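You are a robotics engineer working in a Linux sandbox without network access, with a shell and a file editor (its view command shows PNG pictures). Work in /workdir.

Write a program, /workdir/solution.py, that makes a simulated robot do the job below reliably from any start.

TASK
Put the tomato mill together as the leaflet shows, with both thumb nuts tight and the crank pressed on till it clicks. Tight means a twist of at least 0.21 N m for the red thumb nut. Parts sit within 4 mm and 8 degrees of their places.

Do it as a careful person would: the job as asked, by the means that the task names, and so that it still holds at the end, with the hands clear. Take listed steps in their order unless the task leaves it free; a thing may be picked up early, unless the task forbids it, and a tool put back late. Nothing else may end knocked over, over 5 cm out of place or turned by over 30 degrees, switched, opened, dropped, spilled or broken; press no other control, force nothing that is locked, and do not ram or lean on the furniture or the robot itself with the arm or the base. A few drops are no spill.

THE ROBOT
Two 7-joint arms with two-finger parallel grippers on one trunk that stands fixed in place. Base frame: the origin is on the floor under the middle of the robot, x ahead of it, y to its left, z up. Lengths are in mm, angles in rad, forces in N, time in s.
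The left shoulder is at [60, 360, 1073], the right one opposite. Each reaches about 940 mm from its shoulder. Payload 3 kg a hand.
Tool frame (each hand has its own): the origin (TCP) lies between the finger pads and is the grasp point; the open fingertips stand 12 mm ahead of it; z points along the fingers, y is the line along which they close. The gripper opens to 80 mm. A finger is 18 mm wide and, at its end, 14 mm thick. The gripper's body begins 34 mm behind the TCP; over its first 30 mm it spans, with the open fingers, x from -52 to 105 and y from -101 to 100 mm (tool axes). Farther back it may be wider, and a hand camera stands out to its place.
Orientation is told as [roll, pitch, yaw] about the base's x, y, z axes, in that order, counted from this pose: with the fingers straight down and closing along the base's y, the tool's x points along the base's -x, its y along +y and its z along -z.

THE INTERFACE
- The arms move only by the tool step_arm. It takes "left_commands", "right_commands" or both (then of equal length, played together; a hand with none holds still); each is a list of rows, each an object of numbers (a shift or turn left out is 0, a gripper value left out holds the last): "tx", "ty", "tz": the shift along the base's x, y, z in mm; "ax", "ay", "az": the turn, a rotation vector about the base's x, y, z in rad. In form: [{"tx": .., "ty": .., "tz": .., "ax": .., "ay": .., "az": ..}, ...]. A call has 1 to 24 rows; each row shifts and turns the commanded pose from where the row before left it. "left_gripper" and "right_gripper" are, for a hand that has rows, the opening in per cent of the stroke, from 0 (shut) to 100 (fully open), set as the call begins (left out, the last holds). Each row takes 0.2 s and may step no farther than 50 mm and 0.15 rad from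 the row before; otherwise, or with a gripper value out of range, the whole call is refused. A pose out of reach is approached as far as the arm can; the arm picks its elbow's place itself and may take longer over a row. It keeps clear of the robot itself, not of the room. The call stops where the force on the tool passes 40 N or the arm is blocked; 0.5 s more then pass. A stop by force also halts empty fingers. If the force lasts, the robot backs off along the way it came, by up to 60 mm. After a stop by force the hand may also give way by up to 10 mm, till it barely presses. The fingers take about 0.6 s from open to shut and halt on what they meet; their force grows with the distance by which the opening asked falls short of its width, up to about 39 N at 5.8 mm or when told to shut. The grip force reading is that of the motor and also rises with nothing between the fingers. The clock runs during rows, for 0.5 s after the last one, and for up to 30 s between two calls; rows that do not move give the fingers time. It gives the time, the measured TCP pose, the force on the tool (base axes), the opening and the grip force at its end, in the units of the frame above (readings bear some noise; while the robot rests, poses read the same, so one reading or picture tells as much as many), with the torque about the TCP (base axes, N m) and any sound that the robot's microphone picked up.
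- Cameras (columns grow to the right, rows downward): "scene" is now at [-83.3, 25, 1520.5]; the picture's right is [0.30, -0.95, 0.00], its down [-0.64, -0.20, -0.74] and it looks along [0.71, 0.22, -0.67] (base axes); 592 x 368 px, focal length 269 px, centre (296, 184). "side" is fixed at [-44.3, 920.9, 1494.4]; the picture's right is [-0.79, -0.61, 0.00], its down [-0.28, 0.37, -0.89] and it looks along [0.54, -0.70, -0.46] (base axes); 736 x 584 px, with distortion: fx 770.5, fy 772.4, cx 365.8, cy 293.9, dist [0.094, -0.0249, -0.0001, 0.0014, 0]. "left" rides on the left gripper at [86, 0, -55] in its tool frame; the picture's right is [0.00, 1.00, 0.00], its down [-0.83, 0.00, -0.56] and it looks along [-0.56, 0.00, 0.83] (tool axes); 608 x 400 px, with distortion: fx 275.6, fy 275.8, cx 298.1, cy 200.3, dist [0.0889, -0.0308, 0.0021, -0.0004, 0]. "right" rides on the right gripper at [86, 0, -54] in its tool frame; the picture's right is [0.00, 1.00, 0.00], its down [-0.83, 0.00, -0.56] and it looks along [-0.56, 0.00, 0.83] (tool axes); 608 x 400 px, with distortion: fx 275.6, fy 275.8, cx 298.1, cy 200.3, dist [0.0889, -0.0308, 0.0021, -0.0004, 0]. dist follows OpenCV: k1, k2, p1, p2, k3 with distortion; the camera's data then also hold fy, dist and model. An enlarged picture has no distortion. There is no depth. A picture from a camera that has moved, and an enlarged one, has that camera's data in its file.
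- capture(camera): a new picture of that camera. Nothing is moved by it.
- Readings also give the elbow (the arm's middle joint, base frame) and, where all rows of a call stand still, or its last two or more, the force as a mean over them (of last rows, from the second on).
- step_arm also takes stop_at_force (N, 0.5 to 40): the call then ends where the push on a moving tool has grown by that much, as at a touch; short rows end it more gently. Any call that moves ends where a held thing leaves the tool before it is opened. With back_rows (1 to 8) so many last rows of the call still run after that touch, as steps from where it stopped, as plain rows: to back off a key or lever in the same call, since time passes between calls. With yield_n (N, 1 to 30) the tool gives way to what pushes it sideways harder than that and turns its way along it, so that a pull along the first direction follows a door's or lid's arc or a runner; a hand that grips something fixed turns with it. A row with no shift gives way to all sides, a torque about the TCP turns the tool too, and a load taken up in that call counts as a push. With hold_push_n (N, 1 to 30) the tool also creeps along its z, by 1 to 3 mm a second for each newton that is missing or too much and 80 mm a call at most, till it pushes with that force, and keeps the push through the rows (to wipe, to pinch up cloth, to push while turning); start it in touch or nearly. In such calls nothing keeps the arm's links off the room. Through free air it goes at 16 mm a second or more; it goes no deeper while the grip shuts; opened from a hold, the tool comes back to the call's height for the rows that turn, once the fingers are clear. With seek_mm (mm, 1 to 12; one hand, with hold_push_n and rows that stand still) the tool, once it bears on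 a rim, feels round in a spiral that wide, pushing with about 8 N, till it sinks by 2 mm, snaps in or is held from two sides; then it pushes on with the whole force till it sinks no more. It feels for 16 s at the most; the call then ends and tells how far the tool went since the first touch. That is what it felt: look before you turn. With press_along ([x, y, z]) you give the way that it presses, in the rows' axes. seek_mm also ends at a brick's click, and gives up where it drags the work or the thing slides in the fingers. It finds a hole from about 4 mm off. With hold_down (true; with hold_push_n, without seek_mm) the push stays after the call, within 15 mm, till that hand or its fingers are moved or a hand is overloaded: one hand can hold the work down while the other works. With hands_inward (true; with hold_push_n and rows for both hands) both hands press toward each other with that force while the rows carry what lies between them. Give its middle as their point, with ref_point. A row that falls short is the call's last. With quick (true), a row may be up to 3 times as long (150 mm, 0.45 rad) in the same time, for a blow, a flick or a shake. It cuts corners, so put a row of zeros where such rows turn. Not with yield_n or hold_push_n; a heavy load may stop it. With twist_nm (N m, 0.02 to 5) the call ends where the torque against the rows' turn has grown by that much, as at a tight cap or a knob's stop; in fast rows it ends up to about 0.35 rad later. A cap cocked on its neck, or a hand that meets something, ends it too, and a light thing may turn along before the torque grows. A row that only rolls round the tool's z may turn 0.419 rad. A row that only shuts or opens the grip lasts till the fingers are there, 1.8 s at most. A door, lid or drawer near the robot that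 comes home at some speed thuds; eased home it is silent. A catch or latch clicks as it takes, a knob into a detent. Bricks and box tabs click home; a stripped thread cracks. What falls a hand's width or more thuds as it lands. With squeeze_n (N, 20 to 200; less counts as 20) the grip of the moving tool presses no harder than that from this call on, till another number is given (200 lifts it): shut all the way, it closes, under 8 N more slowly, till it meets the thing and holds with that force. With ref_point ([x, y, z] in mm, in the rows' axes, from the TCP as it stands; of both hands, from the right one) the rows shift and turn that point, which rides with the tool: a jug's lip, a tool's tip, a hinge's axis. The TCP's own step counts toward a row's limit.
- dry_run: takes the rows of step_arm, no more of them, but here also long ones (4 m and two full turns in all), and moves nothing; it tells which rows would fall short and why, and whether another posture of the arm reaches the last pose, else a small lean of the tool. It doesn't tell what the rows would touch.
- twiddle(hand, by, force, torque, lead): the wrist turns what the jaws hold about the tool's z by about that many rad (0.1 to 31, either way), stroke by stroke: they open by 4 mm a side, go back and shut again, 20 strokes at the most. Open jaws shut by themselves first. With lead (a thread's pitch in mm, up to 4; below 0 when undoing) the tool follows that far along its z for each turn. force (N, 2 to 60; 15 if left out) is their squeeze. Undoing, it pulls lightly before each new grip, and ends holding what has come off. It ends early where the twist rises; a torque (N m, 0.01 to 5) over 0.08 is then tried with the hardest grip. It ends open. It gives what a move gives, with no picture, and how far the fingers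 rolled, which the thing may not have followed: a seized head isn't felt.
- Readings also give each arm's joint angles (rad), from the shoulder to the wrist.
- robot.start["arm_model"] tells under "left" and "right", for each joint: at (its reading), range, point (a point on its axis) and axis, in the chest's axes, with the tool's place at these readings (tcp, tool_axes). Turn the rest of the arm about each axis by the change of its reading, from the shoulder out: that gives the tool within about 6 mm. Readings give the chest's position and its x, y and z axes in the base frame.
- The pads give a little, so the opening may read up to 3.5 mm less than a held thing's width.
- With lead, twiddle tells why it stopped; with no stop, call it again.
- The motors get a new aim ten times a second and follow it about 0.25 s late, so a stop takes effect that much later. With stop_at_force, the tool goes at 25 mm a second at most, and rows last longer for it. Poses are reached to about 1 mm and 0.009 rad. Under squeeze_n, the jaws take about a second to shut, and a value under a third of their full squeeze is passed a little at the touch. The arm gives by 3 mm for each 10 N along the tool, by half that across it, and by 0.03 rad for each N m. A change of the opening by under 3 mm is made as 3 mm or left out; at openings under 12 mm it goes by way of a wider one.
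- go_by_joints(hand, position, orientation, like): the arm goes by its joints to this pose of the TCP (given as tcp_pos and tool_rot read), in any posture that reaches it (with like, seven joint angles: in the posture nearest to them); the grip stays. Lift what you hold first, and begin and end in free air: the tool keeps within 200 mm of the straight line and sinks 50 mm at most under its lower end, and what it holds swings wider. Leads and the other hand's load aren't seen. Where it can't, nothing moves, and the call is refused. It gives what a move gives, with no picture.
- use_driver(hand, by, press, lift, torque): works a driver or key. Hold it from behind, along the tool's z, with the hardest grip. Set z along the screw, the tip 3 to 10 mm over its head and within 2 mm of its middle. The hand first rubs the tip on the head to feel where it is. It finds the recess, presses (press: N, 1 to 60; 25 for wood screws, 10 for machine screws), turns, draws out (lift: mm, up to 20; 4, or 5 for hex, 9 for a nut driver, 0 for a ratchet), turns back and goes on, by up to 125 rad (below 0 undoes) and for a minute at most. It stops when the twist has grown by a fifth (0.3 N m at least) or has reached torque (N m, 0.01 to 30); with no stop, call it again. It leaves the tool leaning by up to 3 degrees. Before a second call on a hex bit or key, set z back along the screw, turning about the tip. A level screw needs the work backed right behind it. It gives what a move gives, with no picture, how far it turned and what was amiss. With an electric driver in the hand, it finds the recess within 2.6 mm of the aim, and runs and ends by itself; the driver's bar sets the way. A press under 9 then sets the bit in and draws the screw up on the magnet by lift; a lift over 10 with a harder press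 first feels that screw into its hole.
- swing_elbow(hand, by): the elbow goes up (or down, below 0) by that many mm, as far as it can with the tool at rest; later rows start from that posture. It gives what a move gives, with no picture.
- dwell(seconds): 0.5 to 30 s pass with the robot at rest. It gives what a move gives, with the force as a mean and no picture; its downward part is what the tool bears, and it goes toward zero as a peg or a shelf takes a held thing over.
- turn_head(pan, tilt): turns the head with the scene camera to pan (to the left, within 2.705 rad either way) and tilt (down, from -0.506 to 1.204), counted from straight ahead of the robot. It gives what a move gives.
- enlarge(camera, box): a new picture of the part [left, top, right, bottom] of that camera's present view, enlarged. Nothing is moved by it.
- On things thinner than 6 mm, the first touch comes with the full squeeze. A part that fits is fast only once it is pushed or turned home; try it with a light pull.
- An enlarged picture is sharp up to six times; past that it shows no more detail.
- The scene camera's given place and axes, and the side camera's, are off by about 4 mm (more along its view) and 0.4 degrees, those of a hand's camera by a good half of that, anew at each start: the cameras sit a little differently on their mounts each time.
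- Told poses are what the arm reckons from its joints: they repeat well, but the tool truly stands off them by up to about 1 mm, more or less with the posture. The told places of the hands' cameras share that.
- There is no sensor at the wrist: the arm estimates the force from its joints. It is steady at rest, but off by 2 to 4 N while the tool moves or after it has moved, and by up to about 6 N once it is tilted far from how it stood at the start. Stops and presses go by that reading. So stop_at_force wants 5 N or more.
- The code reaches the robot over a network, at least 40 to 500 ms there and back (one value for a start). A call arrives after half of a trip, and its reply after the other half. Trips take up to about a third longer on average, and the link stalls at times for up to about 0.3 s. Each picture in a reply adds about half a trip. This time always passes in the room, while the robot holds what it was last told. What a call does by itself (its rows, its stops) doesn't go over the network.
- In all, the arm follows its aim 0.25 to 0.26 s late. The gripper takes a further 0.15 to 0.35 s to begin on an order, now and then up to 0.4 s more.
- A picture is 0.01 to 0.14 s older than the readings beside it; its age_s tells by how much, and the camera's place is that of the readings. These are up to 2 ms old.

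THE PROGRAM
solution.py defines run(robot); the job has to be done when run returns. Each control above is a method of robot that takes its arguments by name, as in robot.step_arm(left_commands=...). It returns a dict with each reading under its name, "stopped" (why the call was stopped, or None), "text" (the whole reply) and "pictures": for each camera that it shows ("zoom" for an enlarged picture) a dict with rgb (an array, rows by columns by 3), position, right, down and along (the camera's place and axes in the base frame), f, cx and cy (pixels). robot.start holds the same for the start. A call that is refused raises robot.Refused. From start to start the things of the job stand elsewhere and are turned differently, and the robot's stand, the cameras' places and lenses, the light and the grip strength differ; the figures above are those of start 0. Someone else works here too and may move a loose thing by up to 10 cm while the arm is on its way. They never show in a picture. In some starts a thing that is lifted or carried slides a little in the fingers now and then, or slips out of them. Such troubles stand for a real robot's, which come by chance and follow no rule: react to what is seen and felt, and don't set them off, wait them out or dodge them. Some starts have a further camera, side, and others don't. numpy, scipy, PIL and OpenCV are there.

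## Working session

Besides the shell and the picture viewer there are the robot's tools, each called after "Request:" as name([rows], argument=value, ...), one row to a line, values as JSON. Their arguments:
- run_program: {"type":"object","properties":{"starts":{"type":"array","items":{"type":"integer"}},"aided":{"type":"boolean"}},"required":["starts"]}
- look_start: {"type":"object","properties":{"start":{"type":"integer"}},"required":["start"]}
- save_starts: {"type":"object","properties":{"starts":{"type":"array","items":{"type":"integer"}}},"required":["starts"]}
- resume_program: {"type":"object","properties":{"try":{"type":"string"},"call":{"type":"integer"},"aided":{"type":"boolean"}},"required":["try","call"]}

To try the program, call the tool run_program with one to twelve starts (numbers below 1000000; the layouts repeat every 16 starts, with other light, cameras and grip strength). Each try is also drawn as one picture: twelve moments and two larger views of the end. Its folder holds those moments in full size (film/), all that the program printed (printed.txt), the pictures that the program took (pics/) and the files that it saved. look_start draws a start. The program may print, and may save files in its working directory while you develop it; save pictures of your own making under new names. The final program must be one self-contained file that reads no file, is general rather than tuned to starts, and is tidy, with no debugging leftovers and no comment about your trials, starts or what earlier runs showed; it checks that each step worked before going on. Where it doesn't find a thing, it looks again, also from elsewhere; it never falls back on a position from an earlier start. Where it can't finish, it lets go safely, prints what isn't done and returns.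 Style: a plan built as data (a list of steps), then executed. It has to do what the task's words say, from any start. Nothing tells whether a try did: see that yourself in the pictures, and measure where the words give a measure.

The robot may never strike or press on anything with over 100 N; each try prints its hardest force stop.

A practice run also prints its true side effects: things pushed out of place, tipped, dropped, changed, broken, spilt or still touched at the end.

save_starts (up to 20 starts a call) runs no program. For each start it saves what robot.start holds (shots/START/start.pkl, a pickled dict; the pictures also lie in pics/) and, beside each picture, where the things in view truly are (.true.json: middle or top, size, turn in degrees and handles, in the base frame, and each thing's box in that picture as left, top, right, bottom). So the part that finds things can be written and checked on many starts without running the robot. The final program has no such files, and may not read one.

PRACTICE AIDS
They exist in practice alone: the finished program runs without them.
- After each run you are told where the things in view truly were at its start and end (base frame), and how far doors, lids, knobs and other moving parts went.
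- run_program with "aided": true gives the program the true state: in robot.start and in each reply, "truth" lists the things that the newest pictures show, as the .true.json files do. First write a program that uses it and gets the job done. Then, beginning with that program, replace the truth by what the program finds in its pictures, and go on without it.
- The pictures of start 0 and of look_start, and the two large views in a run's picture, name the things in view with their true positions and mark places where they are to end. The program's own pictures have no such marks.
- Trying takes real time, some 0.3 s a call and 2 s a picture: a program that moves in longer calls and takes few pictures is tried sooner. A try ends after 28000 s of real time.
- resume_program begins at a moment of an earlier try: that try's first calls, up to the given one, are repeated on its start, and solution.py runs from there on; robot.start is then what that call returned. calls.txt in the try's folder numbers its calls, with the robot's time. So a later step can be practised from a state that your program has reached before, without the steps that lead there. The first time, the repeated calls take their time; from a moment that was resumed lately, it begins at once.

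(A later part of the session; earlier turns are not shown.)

```bash
cd /workdir; ls; wc -l src/*.py
```

```text
__pycache__
build.sh
data
dev
pics
runs
shots
solution.py
src
start0
truth.py
   71 src/a_head.py
   89 src/b_mesh.py
  122 src/c_parts.py
  361 src/d_vision.py
  228 src/e_arm.py
  132 src/f_space.py
  235 src/g_bench.py
  221 src/h_grips.py
  367 src/i_job.py
 1826 total
```

```bash
cd /workdir; cat src/h_grips.py
```

```text
# ---------------------------------------------------------------- ways to take a part and to put it down

STEEPEST = math.radians(52)
STANDOFF, SNUG = 45.0, 1.2  # how far back the hand starts its way in, and the least gap round it
SLIDE = 50.0  # how far the mill is slid off a part that lies too near it


@dataclass
class Hold:
    """A stretch of a part that the pads can take, and the heights for the TCP on it, best first."""
    width: float
    span: tuple
    heights: tuple
    frame: np.ndarray = field(default_factory=pose)  # in the part's frame; the stretch lies along its z
    round: bool = True  # else the jaws can close only along its y


def by_its_ends(length, radius, x=0.0):
    """The hold on the two end faces of a round part that lies on its side."""
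    return Hold(length, (-radius, radius), (0,), pose((x, 0, length / 2), swing(Y, Z)), False)


HOLDS = {
    'bowl': [Hold(21.8, (2, 63), (35, 50), HANDLE)],
    'disc': [Hold(22.0, (3.2, 17), (21.5,))],
    'rotor': [Hold(8.0, (31, 98), (80, 65, 50))],
    'spring': [Hold(17.0, (0, 34), (37, 28, 17)), by_its_ends(34.0, 8)],
    'bar': [Hold(25.6, (0, 8), (9,), pose(x * X), False) for x in (0, -35, 35)],
    'bush': [Hold(24.0, (5.5, 14.5), (18.5, 10, 1)), by_its_ends(15.0, 6)],
    'nut': [Hold(29.6, (4, 17), (15.5, 10.5, 3)), by_its_ends(17.0, 7)],
    'crank': [Hold(21.8, (0, 19), (14,), round=False), Hold(25.0, (26, 42), (34,), pose(63 * X)),
              Hold(21.8, (5, 19), (16,)), by_its_ends(20.0, 10), by_its_ends(45.0, 7, 63)],
}
ROLLERS = ('spring', 'bush', 'nut', 'crank')  # if upside down, these are first laid on their side


@dataclass
class Move:
    """One carry: the arm, its load, how far the jaws are open as they come to it, and where the tool leaves it."""
    cost: float
    arm: Arm
    load: Load
    opening: float
    leave: np.ndarray = None
    fits: bool = False


def askew(load):
    """The angle between a load's upright and the line of the fingers."""
    return angle_between(load.pose[:3, 2], -Z)


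def tool_poses(kind, T):
    """The ways to put the pads on a part at pose T: (cost, tool pose, hold), likeliest first."""
    found = []
    for order, hold in enumerate(HOLDS[kind]):
        frame = T @ hold.frame
        axis = frame[:3, 2]
        level = unit(np.cross(Z if abs(axis[2]) < 0.998 else X, axis))
        first, count = (level, 24) if hold.round else (frame[:3, 1], 2)
        for spin, lean in itertools.product(np.arange(count) * 2 * math.pi / count, np.radians(range(-180, 180, 5))):
            closing = turn(axis * spin) @ first
            fingers = turn(closing * lean) @ -axis
            if angle_between(fingers, -Z) < STEEPEST:
                R = np.c_[np.cross(closing, fingers), closing, fingers]
                cost = 2 * angle_between(fingers, -T[:3, 2]) + 0.7 * angle_between(fingers, -Z) + abs(closing[2])
                found += [(cost + order + 0.4 * rank, pose(apply(frame, height * Z), R), hold)
                          for rank, height in enumerate(hold.heights)]
    return sorted(found, key=lambda way: way[0])


def roomy_grip(space, T, own, tool, hold):
    """The tool's pose, raised as far as it must be, and the opening with which the hand gets round a part, or None."""
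    line = apply(T @ hold.frame, np.outer(np.arange(*hold.span, 0.5), Z))
    for rise in (0, 2, 4, 5, 6, 9):
        raised = shifted(tool, rise * Z)
        x, _, z = apply(inverse(raised), line).T
        if ((np.abs(x) < 8) & (z > -6) & (z < 11)).sum() > 8:
            for spare in (16, 8):
                if space.hand_room(raised, hand_boxes(hold.width + spare), own) >= SNUG:
                    return 0.1 * rise + (16 - spare) / 16, raised, hold.width + spare
    return None


def best_move(space, arms, name, T, wanted, ending, failed):
    """The cheapest carry that starts with a wanted grip on a part at pose T and has an ending, or None."""
    own, endings, moves = apply(T, MESHES[kind_of(name)].cloud), {}, []
    for floor, first, hold in tool_poses(kind_of(name), T):
        if len(moves) > 40 or any(move.cost < floor for move in moves):
            break
        grip = wanted(Load(name, inverse(first) @ T, hold)) and roomy_grip(space, T, own, first, hold)
        if not grip:
            continue
        price, tool, opening = grip
        load, boxes = Load(name, inverse(tool) @ T, hold, tool), hand_boxes(opening)
        way = [tool @ pose(-back * Z) for back in (0, 12, 25, STANDOFF)]
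        for arm in arms:
            tried = sum(arm is old.arm and np.allclose(tool, old.load.pick, atol=(0.4, 0.4, 0.4, 25)) for old in failed)
            effort = None if arm.posture(tool) is None else space.effort(arm, way, boxes, SNUG, own)
            if effort is None:
                continue
            spin = load.pose[:3, 0] * (name in ('rotor', 'bar', 'crank'))
            key = arm.name, *np.r_[load.pose[:3, 2:].flat, spin, load.up].round(1)
            if key not in endings:
                endings[key] = ending(arm, load)
            if endings[key]:
                cost, leave = endings[key]
                moves.append(Move(floor + price + effort + 1.5 * tried + cost, arm, load, opening, leave))
    return min(moves, key=lambda move: move.cost, default=None)


def fitting(space, arm, load, step, seat):
    """The easiest pose in which the tool can leave its load on the seat: (cost, pose), or None."""
    boxes, options = hand_boxes(load.hold.width + 9), []
    count = 2 if kind_of(load.name) == 'bar' else 24
    for k, R in enumerate(spins(np.eye(3), count)):
        seated = seat @ pose(R=R) @ inverse(load.pose)
        over = shifted(seated, Z * (CLEAR - step.seat[2]))
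        if arm.posture(over) is None:
            continue
        for fall in np.arange(0, step.fall + 1, 2):
            tool = shifted(seated, fall * Z)
            if space.hand_room(tool, boxes) >= SNUG:
                effort = space.effort(arm, [tool, shifted(tool, 15 * Z), over], boxes, SNUG)
                if effort is not None:
                    options.append((effort + 0.05 * fall + step.facing * (k > 0), tool))
                break
    return min(options, key=lambda option: option[0], default=None)


def hard_to_take(space, arm, point, top):
    """Whether the arm cannot come at a part there from above, or, if it is not upright, from the side of its top."""
    turns = spins(DOWN, 6) if top[2] > 0.5 else [heading(math.atan2(top[1], top[0]), 0.8)]
    tools = [pose(point + 20 * unit(top + Z), R) for R in turns]
    return all(space.effort(arm, [T, T @ pose(-STANDOFF * Z)], hand_boxes(45), SNUG) is None for T in tools)


def free_spots(space, board, radius, giver, taker):
    """Clear places on the board where one arm may leave a part for an arm to take: (cost, spot), best first."""
    near = (giver.shoulder + taker.shoulder) / 2 * (1, 0.7, 1) + 420 * X
    spots = apply(board, grid(np.zeros(3), (BOARD_X - 40 - radius, max(BOARD_Y - 45 - radius, 0)), 30.0))
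    room = np.array([np.linalg.norm(flat(space.things[::4] - spot), axis=1).min() for spot in spots]) - radius
    reach = np.max([np.linalg.norm(flat(spots - arm.shoulder), axis=1) for arm in (giver, taker)], 0)
    costs = np.linalg.norm(flat(spots - near), axis=1) / 200 + (110 - room).clip(0) / 40 + (reach - 650).clip(0) / 50
    kept = []
    for k in np.argsort(costs):
        if room[k] > 15 and reach[k] < 770 and all(np.linalg.norm(spots[k] - other) > 80 for _, other in kept):
            kept.append((costs[k] + 3 * hard_to_take(space, taker, spots[k], Z), spots[k]))
    return sorted(kept, key=lambda spot: spot[0])


def setting_down(space, arm, load, ups, spots):
    """The best pose in which the tool can leave its load on one of the spots: (cost, pose), or None.

    ups are the directions in the tool's frame that may then point up, best first."""
    mesh, boxes = MESHES[kind_of(load.name)], hand_boxes(load.hold.width + 12)
    for rank, up in enumerate(ups):
        lowest = (apply(load.pose, mesh.verts) @ up).min()
        fall = max(0.3, lowest - (box_corners(boxes) @ up).min() + SNUG + 0.2)
        if fall > 4.5 + 0.5 * rank or angle_between(up, -Z) > STEEPEST:
            continue
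        for price, spot in spots[:6]:
            options = []
            for R in spins(swing(DOWN @ up, Z) @ DOWN, 12):
                tool = pose(spot - flat(R @ apply(load.pose, mesh.middle)) + (fall - lowest) * Z, R)
                effort = space.effort(arm, [tool, shifted(tool, 30 * Z), tool @ pose(-STANDOFF * Z)], boxes, SNUG)
                if effort is not None:
                    top = R @ load.pose[:3, 2]
                    effort += 3 * (top[2] < 0.5 and hard_to_take(space, arm, spot + 12 * Z, top))
                    options.append((0.4 * rank + 0.3 * fall + price + effort, tool))
            if options:
                return min(options, key=lambda option: option[0])
    return None


def choose_move(bench, step, failed):
    """The next carry for a part, or None: to its seat if a grip allows, else to where it can be taken better."""
    name, kind = step.name, kind_of(step.name)
    hold = HOLDS[kind][0]
    T, space, seat = bench.poses[name], bench.space(name), bench.poses['bowl'] @ pose(step.seat)
    if not bench.on_mill(name):
        move = best_move(space, bench.arms, name, T,
                         lambda load: askew(load) < step.askew + 0.01 and (load.hold is hold or kind == 'bar'),
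                         lambda arm, load: fitting(space, arm, load, step, seat), failed)
        if move:
            return replace(move, fits=True)
    square = Load(name, inverse(pose(hold.heights[0] * Z, DOWN)), hold)
    able = [arm for arm in bench.arms if fitting(space, arm, square, step, seat)] or [bench.nearer_arm(seat[:3, 3])]
    spots = {arm: free_spots(space, bench.poses['board'], MESHES[kind].radius, arm, arm if arm in able else able[0])
             for arm in bench.arms}
    upright = np.radians(range(0, 41 if kind == 'rotor' else 16, 5))
    for leans in [upright] + [upright + math.pi / 2] * int(kind in ROLLERS and T[2, 2] < -0.3) + [None]:
        def ending(arm, load):
            axis = load.pose[:3, 2]
            ups = [load.up] if leans is None else [turn(unit(np.cross(axis, -Z)) * lean) @ axis for lean in leans]
            return setting_down(space, arm, load, ups, spots[arm])

        move = best_move(space, bench.arms, name, T,
                         lambda load: leans is None or askew(load) < leans[-1] + STEEPEST, ending, failed)
        if move:
            return move
    return None


def way_to_slide(space, bowl, places):
    """The shift that takes the mill best away from these places with nothing in its way and no step down, or None."""
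    def is_free(shift):
        return (np.allclose(space.headroom(feet + 1.2 * shift), space.headroom(feet), atol=1.0)
                and all(cdist(mill + share * shift, near).min() > least for share in np.linspace(0.1, 1, 10)))

    def crowding(shift):
        return np.sum((cdist(flat(mill + shift), flat(places)) + 10) ** -2)

    mill = apply(bowl, MESHES['bowl'].cloud[::4])
    feet = apply(bowl, MESHES['bowl'].verts[MESHES['bowl'].verts[:, 2] < 1])
    near = space.things[np.linalg.norm(flat(space.things - bowl[:3, 3]), axis=1) < 300]
    least = min(4.0, cdist(mill, near).min() - 0.5)
    shifts = sorted((SLIDE * R @ X for R in spins(np.eye(3), 16)), key=crowding)
    return next((shift for shift in shifts[:8] if is_free(shift)), None)
```

```bash
cd /workdir; cat src/g_bench.py
```

```text
# ---------------------------------------------------------------- finding things

PARTS = ('bar', 'disc', 'crank', 'first nut', 'second nut', 'rotor', 'spring', 'bush')
BULKY = ('leaflet', 'bowl', 'bar')
SURE_OF_BAR = 0.62  # any bright strip bears out much of the bar's outline
VANTAGES = ((0.0, 0.45, 560), (0.6, 0.45, 430), (-0.6, 0.45, 430), (0.0, 0.15, 430))  # side, slant, distance


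class Bench:
    """Where everything is, and the looking that finds it out."""

    def __init__(self, robot):
        self.robot = robot
        self.arms = [Arm(robot, 'left'), Arm(robot, 'right')]
        self.poses, self.fitted, self.overview = {}, [], None
        self.witness = None  # the arm that last saw the bowl; the two arms' reckonings differ a little

    def space(self, *without):
        return Space({name: T for name, T in self.poses.items() if name not in without})

    def solids(self, *without):
        """The known things as (mesh, pose), to be allowed for in pictures."""
        return [(FIXTURES if name == 'board' else MESHES[kind_of(name)], T)
                for name, T in self.poses.items() if name not in without]

    def place(self, name, T):
        """Note a thing's pose; the fitted parts go with the bowl."""
        if name == 'bowl':
            for part in self.fitted:
                self.poses[part] = T @ inverse(self.poses['bowl']) @ self.poses[part]
        self.poses[name] = T

    def on_mill(self, name):
        middle = apply(inverse(self.poses['bowl']) @ self.poses[name], MESHES[kind_of(name)].middle)
        return np.linalg.norm(flat(middle)) < 140 and middle[2] > SEAT

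    def move(self, arm, goal):
        """Bring a hand to the goal: up, then across by the joints, planned anew from the posture that it has there."""
        space, stopped = self.space(), None
        up, across, down, joints = space.route(arm, goal)
        for _ in range(3):
            if len(up) > 1 and not stopped:
                stopped = arm.follow(up)
                up, across, down, joints = space.route(arm, goal)
        if len(up) == 1 and joints is not None and not stopped:
            with suppress(self.robot.Refused):
                stopped, up, across = arm.swing_to(down[0], joints), [], []
        stopped = stopped or arm.follow(up + across + down + [goal])
        arm.check_load()
        if stopped or not arm.is_at(goal, 4.0):
            raise Setback(f'the {arm.name} hand did not get there ({stopped})')

    def park(self, arm):
        if not arm.is_at(arm.rest, 20):
            self.move(arm, arm.rest)

    def travel(self, arm, goal):
        """Bring a hand to the goal, with the other one out of its way."""
        self.park(self.other(arm))
        self.move(arm, goal)

    def other(self, arm):
        return self.arms[arm is self.arms[0]]

    def nearer_arm(self, point):
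        return min(self.arms, key=lambda arm: np.linalg.norm(point - arm.shoulder))

    def viewpoints(self, arm, name, point, distance):
        """Two free poses that show a point from directions about square to each other, or none."""
        space, boxes, options = self.space(), hand_boxes(STROKE), []
        across = self.poses[name][:3, 1] if name == 'bar' else np.zeros(3)
        others = [cloud for mesh, T in self.solids(name, *self.fitted) for cloud in [apply(T, mesh.cloud) - point]]
        others = np.concatenate(others)
        others = others[others[:, 2] > 12]
        for side in np.arange(-4, 5) * 0.4:
            for slant, stretch in ((0.5, 1.0), (0.5, 1.35), (0.25, 1.35), (0.4, 1.9)):
                T = arm.viewpoint(point, arm.azimuth(point) + side, slant, distance * stretch)
                sight = unit(apply(T, arm.mount[:3, 3]) - point)
                blocked = np.linalg.norm(np.cross(others, sight), axis=1).min(initial=99) < 10
                effort = space.effort(arm, [T], boxes, 15.0)
                if effort is not None:
                    options.append((side, effort + stretch + 2 * blocked + 0.1 * abs(side), T, sight @ across))
                    if not blocked:
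                        break
        pairs = [(a[1] + b[1] + abs(abs(a[0] - b[0]) - 1.6) - 2 * min(abs(a[3] - b[3]), 0.5), a[2], b[2])
                 for a, b in itertools.combinations(options, 2) if a[0] != b[0]]
        best = min(pairs, key=lambda pair: pair[0])[1:] if pairs else []
        return sorted(best, key=lambda T: angle_between(T[:3, 0], arm.tool[:3, 0]))

    def close_views(self, arm, name, point, radius):
        views = []
        for T in self.viewpoints(arm, name, point, 150 + 1.2 * radius):
            self.travel(arm, T)
            if arm.gap < STROKE - 5:
                arm.jaws(STROKE)
            views.append(arm.zoom(point, radius))
            views[-1].hidden_by = views[-1].hand + self.solids(name)
        return views

    def inspect(self, name, arm=None, least=SURE, trust=0.1):
        """Look closely where a thing is thought to be; tells whether it is there, and notes its pose."""
        kind, guess = kind_of(name), self.poses[name]
        point, radius = apply(guess, MESHES[kind].middle), min(MESHES[kind].radius, 118) + 14
        first = self.witness if self.witness and self.on_mill(name) else self.nearer_arm(point)
        for viewer in [arm] if arm else [first, self.other(first)]:
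            views = self.close_views(viewer, name, point, radius)
            if views:
                break
        T, sure = identify(kind, guess, views, trust) if views else (guess, 0.0)
        socket = apply(self.poses['board'], np.add(SOCKET, 7 * Z))
        least = max(least, SURE_OF_BAR * (kind == 'bar'))
        if sure < least or kind != 'rotor' and np.linalg.norm(apply(T, MESHES[kind].middle) - socket) < 8:
            return False
        self.place(name, T)
        if name == 'bowl':
            self.witness = viewer
        return True

    def take_overview(self, side, slant, distance):
        """Views of the whole work top from above: (spots, view) for small things, and wide views."""
        board, tiles, wide = self.poses['board'], [], []
        for arm in self.arms:
            centre = apply(board, (-230 * arm.side, 20, 0))
            for stretch in (1.0, 0.85, 1.2):
                T = arm.viewpoint(centre, side - 0.15 * arm.side, slant, distance * stretch)
                if self.space().effort(arm, [T], hand_boxes(STROKE), 15.0) is not None:
                    break
            else:
                continue
            self.move(arm, T) if distance > 500 else self.travel(arm, T)
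            wide.append(arm.zoom(centre, 1000))
            for x, y in itertools.product((60, 240, 420), (-110, 80, 270)):
                spot = apply(board, (-x * arm.side, y, -3))
                tiles.append((grid(spot, 105, 3.0), arm.zoom(spot, 150)))
        return tiles, wide

    def candidates(self, name):
        """Poses at which the overview seems to show a thing, likeliest first."""
        kind = kind_of(name)
        core, (tiles, wide) = ROUND_CORES.get(kind, MESHES[kind]), self.overview
        if kind in BULKY:
            offsets = itertools.product((-330, 0, 330), (350,) if kind == 'leaflet' else (50,))
            spots = [apply(self.poses['board'], (x, y, -14 * (kind == 'leaflet'))) for x, y in offsets]
            tiles = [(grid(spot, (250, 170), 5.0), view) for spot in spots for view in wide]
        hits, slack = [], 4.0 if kind in BULKY else 2.2
        for spots, view in tiles:
            view.hidden_by = view.masked = view.hand + self.solids(name)
            best = distinct(scan(core, WAYS_OF_LYING[kind], spots, [view], slack)[:150], core, 25, 2)
            hits += [(score, T, view) for score, T in best]
        checked = []
        for score, T, view in sorted(hits, key=lambda hit: -hit[0])[:10]:
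            T, sure = fit(core, T, [view], (slack, slack, 1.0), (min(0.1, 3 / core.radius),) * 3, count=250)
            checked.append((score + sure * paint_agrees(core, T, [view]), T))
        return [T for _, T in distinct(sorted(checked, key=lambda hit: -hit[0]), core, 25, 3)]

    def is_near(self, name, T, least):
        """Look whether a thing that is sought lies near pose T; if not, it stays unknown."""
        found = False
        self.place(name, T)
        try:
            found = name == 'leaflet' or self.inspect(name, least=least, trust=0.0)
        finally:
            if not found and name != 'bowl':
                del self.poses[name]
        return found

    def search(self, name):
        """Look for a thing all over the work top, from one vantage after another and ever less strictly."""
        for k, vantage in enumerate(VANTAGES):
            if k or self.overview is None:
                self.overview = self.take_overview(*vantage)
            if any(self.is_near(name, T, CERTAIN - 0.05 * k) for T in self.candidates(name)):
                return
        raise Setback(f'the {name} is nowhere to be seen')

    def search_mill(self, name, seat):
        """Look whether a lost part has fallen on the mill, onto its seat or up to its own size beside it."""
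        kind = kind_of(name)
        core, reach = ROUND_CORES.get(kind, MESHES[kind]), MESHES[kind].radius
        views, pitch = self.close_views(self.witness, 'bowl', seat[:3, 3], 1.3 * reach + 14), max(2.4, reach / 25)
        spots = grid(seat[:3, 3], reach, pitch, np.arange(-reach / 2, reach / 2, 1.5 * pitch))
        hits = distinct(scan(core, WAYS_OF_LYING[kind], spots, views, 0.8 * pitch), core, 25, 2) if views else []
        return any(self.is_near(name, T, CERTAIN) for T in [T for _, T in hits] + [seat])

    def locate(self, name, arm=None):
        """Make sure of a thing's pose, with that arm's camera if one is given."""
        if name in self.poses and self.inspect(name, arm):
            return
        self.overview = None
        self.search(name)
        if arm and not self.inspect(name, arm):
            raise Setback(f'the {arm.name} hand cannot see the {name}')

    def find_board(self):
        for rise, pitch in ((140, -0.05), (200, -0.25), (90, 0.1)):
            for arm in self.arms:
                over = pose(arm.shoulder + (310, -140 * arm.side, rise), heading(-0.15 * arm.side, pitch))
                arm.follow([shifted(arm.aim, Z * max(0.0, over[2, 3] - arm.aim[2, 3] - 80)), over])
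                arm.jaws(STROKE)
                arm.sight_fingers()
            views = [arm.zoom(apply(arm.tool, 400 * Z), 1000) for arm in self.arms]
            spots = grid(np.array([600, 0, BOARD_TOP - BOARD_THICKNESS]), (350, 250), 8.0)
            hits = distinct(scan(MESHES['board'], WAYS_OF_LYING['board'], spots, views, 7.0), MESHES['board'], 20, 4)
            tries = [fit(MESHES['board'], T, views, (6, 6, 1), (0.001, 0.001, 0.015), count=900) for _, T in hits]
            T, sure = max(tries, key=lambda t: t[1])
            if sure > SURE:
                return self.place('board', T)
        raise Setback('the board is nowhere to be seen')

    def calibrate(self, arm):
        """Settle how a hand's camera sits, from steep and slanting views of the bowl."""
        point, views, finger_views = apply(self.poses['bowl'], 110 * Z), [], []
        for side, slant in ((-1.1, 0.55), (-1.1, 0.1), (0.0, 0.6), (1.1, 0.1), (1.1, 0.55)):
            T = arm.viewpoint(point, arm.azimuth(point) + side, slant, 300)
            if self.space().effort(arm, [T], hand_boxes(STROKE), 15.0) is not None:
                self.travel(arm, T)
                views.append(arm.zoom(point, 130))
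                finger_views = finger_views or arm.sight_fingers()
        if len(views) > 2 and finger_views:
            arm.mount = fit_camera(arm.mount, self.poses['bowl'], views, finger_views)[0]

    def survey(self):
        """Find everything once, so that the hands can keep clear of it; a missing part is sought again in its turn."""
        self.find_board()
        with suppress(Setback):
            self.search('leaflet')
        self.search('bowl')
        for arm in self.arms:
            with suppress(Setback):
                self.calibrate(arm)
        for name in PARTS:
            with suppress(Setback):
                self.search(name)
```

```bash
cd /workdir; cat src/i_job.py
```

```text
# ---------------------------------------------------------------- fastening

THREAD, PITCH, TIGHT = 6.0, 1.0, 0.3  # how far a nut runs down its stud, how far a turn, and the twist to aim at
CATCH = 1.5  # how far the crank sinks as it clicks


def screw_down(arm):
    """Run the nut between the jaws down its stud; tells whether it has proved tight.

    The twist reads roughly and a proof can drag the mill round, so a second stop at that twist is proof enough."""
    to_go, stops = (THREAD / PITCH + 0.4) * 2 * math.pi, 0
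    for _ in range(8):
        reply = arm.twiddle(by=float(np.clip(to_go, 3.0, 20.0)), lead=PITCH, torque=TIGHT)
        to_go -= reply['fingers rolled']
        if reply['stopped']:
            if 'twist' not in reply['stopped']:
                break
            stops += 1
            if arm.proof_twist(TIGHT) > TIGHT - 0.05 or stops > 1:
                return True
    return False


def press_on(arm):
    """Press the crank between the jaws down its shaft; tells whether it was heard to click."""
    for push in (26.0, 30.0, 30.0):
        arm.play([{}] * 10, hold_push_n=push)
        if arm.reply.get('heard') in ('snap', 'click'):
            return True
    return False


# ---------------------------------------------------------------- handling

ATTEMPTS = 20
HOPS = [radius * R @ X for radius, count in ((0.0, 1), (1.2, 5), (2.3, 8)) for R in spins(np.eye(3), count)]


@dataclass
class Mark:
    """A feature of the mill that a part goes onto: whose it is, its shape, and its top in that thing's frame."""
    owner: str
    mesh: Mesh
    top: tuple


def sighted_top(mark, T, views):
    """Where the lines of sight to a mark meet, with its owner near pose T; the last view counts most."""
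    top, weights, pull, count = apply(T, mark.top), 0.05 * np.eye(3), np.zeros(3), 0
    for view in views:
        seen, sure = fit(mark.mesh, T, [view], (1.5,) * 3, (0.003,) * 3, about=mark.top)
        if sure > SURE:
            ray = unit(top - view.eye)
            weight = (np.eye(3) - np.outer(ray, ray)) * (2 if view is views[-1] else 1)
            weights, pull, count = weights + weight, pull + weight @ (apply(seen, mark.top) - top), count + 1
    if 2 * count < max(len(views), 1):
        raise Setback(f'the {mark.owner} is not where it was')
    return top + np.linalg.solve(weights, pull)


def clamped(load):
    """The load as flat pads leave it: in the middle between them, and square to them."""
    T, hold = load.pose @ load.hold.frame, load.hold
    side = unit(Y - T[:3, 2] * T[1, 2]) if hold.round else T[:3, 1] * np.sign(T[1, 1])
    middle = apply(T, Z * np.clip(inverse(T)[2, 3], *hold.span))
    return replace(load, pose=nudged(load.pose, np.r_[-middle[1] * Y, rotvec(swing(side, Y))], middle))


class Job(Bench):
    """The handling of the parts."""

    def __init__(self, robot):
        super().__init__(robot)
        self.fast, self.failed = set(), []

    def sight_marks(self, arm, marks, facing):
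        """The tops of the marks for this arm, seen from just above the first with the hand facing three ways."""
        space, boxes, views = self.space(), hand_boxes(STROKE), [[] for _ in marks]
        tops = [apply(self.poses[mark.owner], mark.top) for mark in marks]
        yaw = math.atan2(-facing[1, 0], -facing[0, 0])
        for sides in ((1.5, 0.8, 2.3), (-1.5, -0.8, -2.3), (0.0, 0.4, -0.4)):
            poses = (pose(tops[0] + rise * Z, heading(yaw + side)) for rise in (32, 55, 80) for side in sides)
            over = next((T for T in poses if space.effort(arm, [T], boxes, 14.0) is not None), None)
            if over is None:
                continue
            self.travel(arm, over)
            for mark, top, seen in zip(marks, tops, views):
                if arm.sees(top):
                    view = arm.zoom(top - 8 * Z, 20)
                    view.hidden_by = view.hand + self.solids(mark.owner)
                    seen += [view] * (len(view.outline(mark.mesh, self.poses[mark.owner], 100)[0]) > 25)
        return [sighted_top(mark, self.poses[mark.owner], seen) for mark, seen in zip(marks, views)]

    def confirm(self, arm, name, within):
        """Check with one view that a thing has stayed where it was; gives the shift that the view suggests."""
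        mesh, T = MESHES[kind_of(name)], self.poses[name]
        view = arm.zoom(apply(T, mesh.middle), mesh.radius + 10)
        view.hidden_by = view.hand + self.solids(name)
        seen, sure = fit(mesh, T, [view], (1.5, 1.5, 0.3), (0.3 / mesh.radius,) * 3)
        shift = apply(seen, mesh.middle) - apply(T, mesh.middle)
        if sure < SURE or np.linalg.norm(shift) > within:
            raise Setback(f'the {name} is not where it was')
        return shift

    def grip(self, move):
        """Close the pads on a part where it lies."""
        arm, name = move.arm, move.load.name
        arm.jaws(move.opening)
        self.travel(arm, move.load.pick @ pose(-STANDOFF * Z))
        shift = self.confirm(arm, name, 4.0)
        goal, T = shifted(move.load.pick, shift), shifted(self.poses[name], shift)
        if not arm.follow([goal @ pose(-22 * Z)], 5.0, stop_at_force=TOUCH):
            arm.home_in(goal @ pose(-22 * Z))
            arm.advance(22 * goal[:3, 2], 3.0)
        if arm.is_at(goal, 4.0):
            arm.jaws(0)
            arm.load = clamped(replace(move.load, pose=inverse(arm.tool) @ T))
        if not arm.holds():
            arm.load = None
            arm.jaws(move.opening)
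            arm.follow([goal @ pose(-STANDOFF * Z)], 12.0)
            raise Setback(f'the fingers did not get the {name}')
        del self.poses[name]
        self.overview = None

    def take(self, move):
        """Grip a part and lift it: straight up, or the way the hand came if there is no room above."""
        self.grip(move)
        arm = move.arm
        free = self.space().line_is_free(arm.aim, 30 * Z, hand_boxes(arm.gap), SNUG / 2)
        arm.follow([shifted(arm.aim, 30 * (Z if free else -arm.aim[:3, 2]))], 8.0)
        arm.check_load()

    def sight_load(self, arm):
        """Find how the load sits between the pads."""
        load = arm.load
        mesh, pinch = MESHES[kind_of(load.name)], inverse(load.pose)[:3, 3]
        view = arm.zoom(apply(arm.tool @ load.pose, mesh.middle), min(mesh.radius, 70) + 8)
        view.hidden_by = view.hand[:1]
        (T, sure), (slid, surer) = (fit(mesh, view.tool @ load.pose, [view], (slip, 0.3, slip),
                                        (0.01, swivel, 0.01), view.tool, pinch)
                                    for slip, swivel in ((0.8, 0.015), (5.0, 0.125)))
        if max(sure, surer) < SURE:
            raise Setback(f'the {load.name} does not sit well in the hand')
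        load.pose = inverse(view.tool) @ (slid if surer > sure + 0.05 else T)

    def release(self, arm):
        """Count the load among the things that lie still."""
        if arm.load:
            self.poses[arm.load.name], arm.load = arm.tool @ arm.load.pose, None

    def let_go(self, arm):
        """Open the jaws and draw the hand back."""
        self.release(arm)
        arm.jaws(arm.gap + 11)
        arm.follow([arm.aim @ pose(-STANDOFF * Z)], 12.0)

    def set_down(self, arm, leave):
        self.travel(arm, shifted(leave, 30 * Z))
        arm.advance(leave[:3, 3] - arm.tool[:3, 3], 2.5)
        arm.check_load()
        self.let_go(arm)

    def mount(self, step, move):
        """Take a part, bring it over its place and lower it on."""
        arm, planned = move.arm, inverse(self.poses['bowl']) @ move.leave
        self.locate('bowl', arm)
        bowl, height = self.poses['bowl'], (planned @ move.load.pose)[2, 3]
        tops = self.sight_marks(arm, step.marks, bowl @ planned) if step.marks else [apply(bowl, STUD_TOP * Z)]
        up, along = bowl[:3, 2], None
        if len(tops) == 3:
            tops, along = [tops[0], (tops[1] + tops[2]) / 2], unit(tops[2] - tops[1])
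        seat = tops[-1] + up * (height + step.sink - apply(inverse(bowl), tops[-1])[2])
        self.take(move)
        self.travel(arm, bowl @ shifted(planned, (CLEAR - height) * Z))
        self.sight_load(arm)
        if askew(arm.load) > step.askew + 0.08:
            raise Setback(f'the {step.name} has turned in the hand')
        self.confirm(arm, 'bowl', 4.0)
        held = arm.tool @ arm.load.pose
        R = swing(held[:3, 2], up) @ held[:3, :3]
        if along is not None:
            along = along - up * (along @ up)
            R = swing(R[:, 0], along * np.sign(R[:, 0] @ along)) @ R
        for top in tops:
            self.enter(arm, pose(top, R), top is not tops[0])
        self.lower(arm, pose(seat, R))

    def enter(self, arm, T, threaded):
        """Bring the load to just above pose T: across and then down, or, if it is lined up on the shaft, down first."""
        tool, up = T @ pose(2.5 * Z) @ inverse(arm.load.pose), T[:3, 2]
        if threaded:
            self.lower(arm, arm.tool @ arm.load.pose @ pose(Z * (up @ (tool - arm.tool)[:3, 3])))
        stopped = arm.follow([shifted(tool, up * (up @ (arm.aim - tool)[:3, 3])), tool], 4.0, stop_at_force=TOUCH)
        arm.check_load()
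        if stopped:
            raise Setback(f'the {arm.load.name} caught on its way down')
        arm.home_in(tool, arm.load.pose[:3, 3])

    def lower(self, arm, T):
        """Lower the load to pose T; while it bears on a rim, lift it and try again a little to one side."""
        def short():
            return up @ (arm.tool @ arm.load.pose - T)[:3, 3]

        up, start = T[:3, 2], arm.aim
        for hop in HOPS:
            if hop.any():
                lifted = shifted(arm.aim, 2.5 * up)
                arm.follow([lifted, shifted(start, hop + up * (up @ (lifted - start)[:3, 3]))], 2.5)
            arm.advance(-max(short(), 0.0) * up, 2.0)
            arm.check_load()
            if short() < 2.5:
                return
        raise Setback(f'the {arm.load.name} does not go down')

    def finish(self, step, arm):
        """Fasten the load, if the step asks for that, and leave it."""
        self.release(arm)
        if step.fasten and step.fasten(arm):
            self.fast.add(step.name)
        self.let_go(arm)
        if step.fasten:
            self.locate('bowl', arm)

    def offset(self, step):
        """A part's pose as seen from its seat."""
        return inverse(self.poses['bowl'] @ pose(step.seat)) @ self.poses[step.name]

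    def seated(self, step, above=0.0):
        """Whether a part is on its seat, or straight over it by no more than above."""
        off = self.offset(step)
        across = abs(off[1, 0]) if step.name == 'bar' else 0.0
        return (np.linalg.norm(off[:2, 3]) < 7.0 and -3.0 < off[2, 3] < 3.0 + above
                and angle_between(off[:3, 2], Z) < 0.11 and across < 0.03)

    def take_hold(self, name, askew_by):
        """Grip a thing that is not to be lifted, with the fingers no more than that far askew; gives the arm."""
        move = best_move(self.space(name), self.arms, name, self.poses[name],
                         lambda load: askew(load) < askew_by and load.hold is HOLDS[kind_of(name)][0],
                         lambda arm, load: (0.0, None), [])
        if move is None:
            raise Setback(f'no hand can get at the {name}')
        self.grip(move)
        return move.arm

    def make_room(self, name):
        """Slide the mill by its handle, away from a part that lies too near it to be taken."""
        bowl, shift = self.poses['bowl'], None
        loose = {part: apply(T, MESHES[kind_of(part)].middle) for part, T in self.poses.items()
                 if part in PARTS and not self.on_mill(part)}
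        if name in loose and np.linalg.norm(flat(loose[name] - bowl[:3, 3])) < 230:
            shift = way_to_slide(self.space('bowl', *self.fitted), bowl, list(loose.values()))
        if shift is None:
            raise Setback(f'no hand can get at the {name}')
        arm = self.take_hold('bowl', 0.5)
        self.poses['bowl'], arm.load, start = bowl, None, arm.tool
        arm.follow([shifted(arm.aim, shift)], 2.0)
        self.place('bowl', shifted(bowl, (arm.tool - start)[:3, 3]))
        self.let_go(arm)
        self.locate('bowl', arm)

    def attempt(self, step):
        """Look at a part, and tick it off if it is home; else make the next move with it."""
        if step.name in self.poses or not self.search_mill(step.name, self.poses['bowl'] @ pose(step.seat)):
            self.locate(step.name)
        if not self.on_mill(step.name):
            self.fast.discard(step.name)
        if step.name in self.fast and not self.seated(step):
            self.locate('bowl', self.other(self.witness))
            raise Setback(f'the {step.name} is fast but does not look seated')
        if self.seated(step) and (step.name in self.fast or not step.fasten):
            self.fitted.append(step.name)
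        elif step.fasten and self.seated(step, step.sink):
            self.finish(step, self.take_hold(step.name, 0.01))
        elif move := choose_move(self, step, self.failed):
            self.failed.append(move)
            if move.fits:
                self.mount(step, move)
                self.finish(step, move.arm)
            else:
                self.take(move)
                self.set_down(move.arm, move.leave)
        else:
            self.make_room(step.name)

    def put_aside(self, arm):
        """Set a hand's load down on a clear spot, or else back where it lay."""
        space, load = self.space(), arm.load
        spots = free_spots(space, self.poses['board'], MESHES[kind_of(load.name)].radius, arm, arm)
        found = setting_down(space, arm, load, [load.pose[:3, 2], load.up], spots)
        self.set_down(arm, found[1] if found else load.pick)

    def free_hands(self):
        """Put aside what is still held, or failing that put it down on whatever is under it."""
        for arm in self.arms:
            for _ in range(3):
                with suppress(Setback):
                    if arm.load:
                        self.put_aside(arm)
            if arm.load:
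                arm.advance(Z * (BOARD_TOP - BOARD_THICKNESS - arm.tool[2, 3]), 4.0)
                self.let_go(arm)

    def carry_out(self, plan):
        """Work through the plan; gives the steps that are left undone."""
        for step in plan:
            self.failed = []
            for _ in range(ATTEMPTS):
                try:
                    self.attempt(step)
                except (Setback, self.robot.Refused) as setback:
                    print(f'{step.name}: {setback}')
                    self.free_hands()
                    with suppress(Setback):
                        self.locate('bowl')
                if step.name in self.fitted:
                    break
            else:
                break
        return [step for step in plan if step.name not in self.fitted]


# ---------------------------------------------------------------- the plan

@dataclass
class Step:
    """One part to fit: its seat in the bowl's frame, and the marks that it goes over in turn."""
    name: str
    seat: tuple
    marks: list
    fasten: object = None  # what makes it fast
    sink: float = 0.0  # how far it goes down as it is made fast
    askew: float = 0.0  # how far the fingers may lean from the part's upright
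    fall: float = 0.0  # how far above its seat it may be let go, where the hand has no room lower down
    facing: float = 0.0  # what it is worth to have it point the way the leaflet draws it


HUB = Mark('disc', Mesh(lathe([(11, 3.2), (11, 17.1), (10.1, 18), (5.5, 18), (4.6, 17.1), (4.6, 0)], hollow=True)),
           (0, 0, 18))
SHAFT = Mark('rotor', Mesh(rotor_core()[2]), (0, 0, ROTOR_LENGTH))
BAR_HOLE = Mark('bar', Mesh(bar_solids()[2]), (0, 0, 5))
STUDS = [Mark('bowl', Mesh(stud(side)), (side * STUD_X, 0, STUD_TOP)) for side in (-1, 1)]

PLAN = [
    Step('disc', (0, 0, SEAT), [], fall=26),
    Step('rotor', (0, 0, ROTOR_FOOT), [HUB], askew=0.96, facing=1.0),
    Step('spring', (0, 0, ROTOR_FOOT + 33), [SHAFT], askew=0.52, fall=8),
    Step('bar', (0, 0, EAR), [SHAFT, *STUDS]),
    Step('bush', (0, 0, EAR), [SHAFT, BAR_HOLE], askew=0.35),
    Step('first nut', (-STUD_X, 0, BAR_TOP), STUDS[:1], screw_down, THREAD),
    Step('second nut', (STUD_X, 0, BAR_TOP), STUDS[1:], screw_down, THREAD),
    Step('crank', (0, 0, ROTOR_FOOT + ROTOR_LENGTH - 15), [SHAFT], press_on, CATCH, facing=2.0),
]


def run(robot):
    job, undone = Job(robot), PLAN
    try:
        job.survey()
        undone = job.carry_out(PLAN)
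    except (Setback, robot.Refused) as setback:
        print(setback)
    if 'board' in job.poses:
        for arm in job.arms:
            with suppress(Setback, robot.Refused):
                job.park(arm)
    print('Not fitted: ' + ', '.join(step.name for step in undone) if undone else 'The mill is put together.')
```

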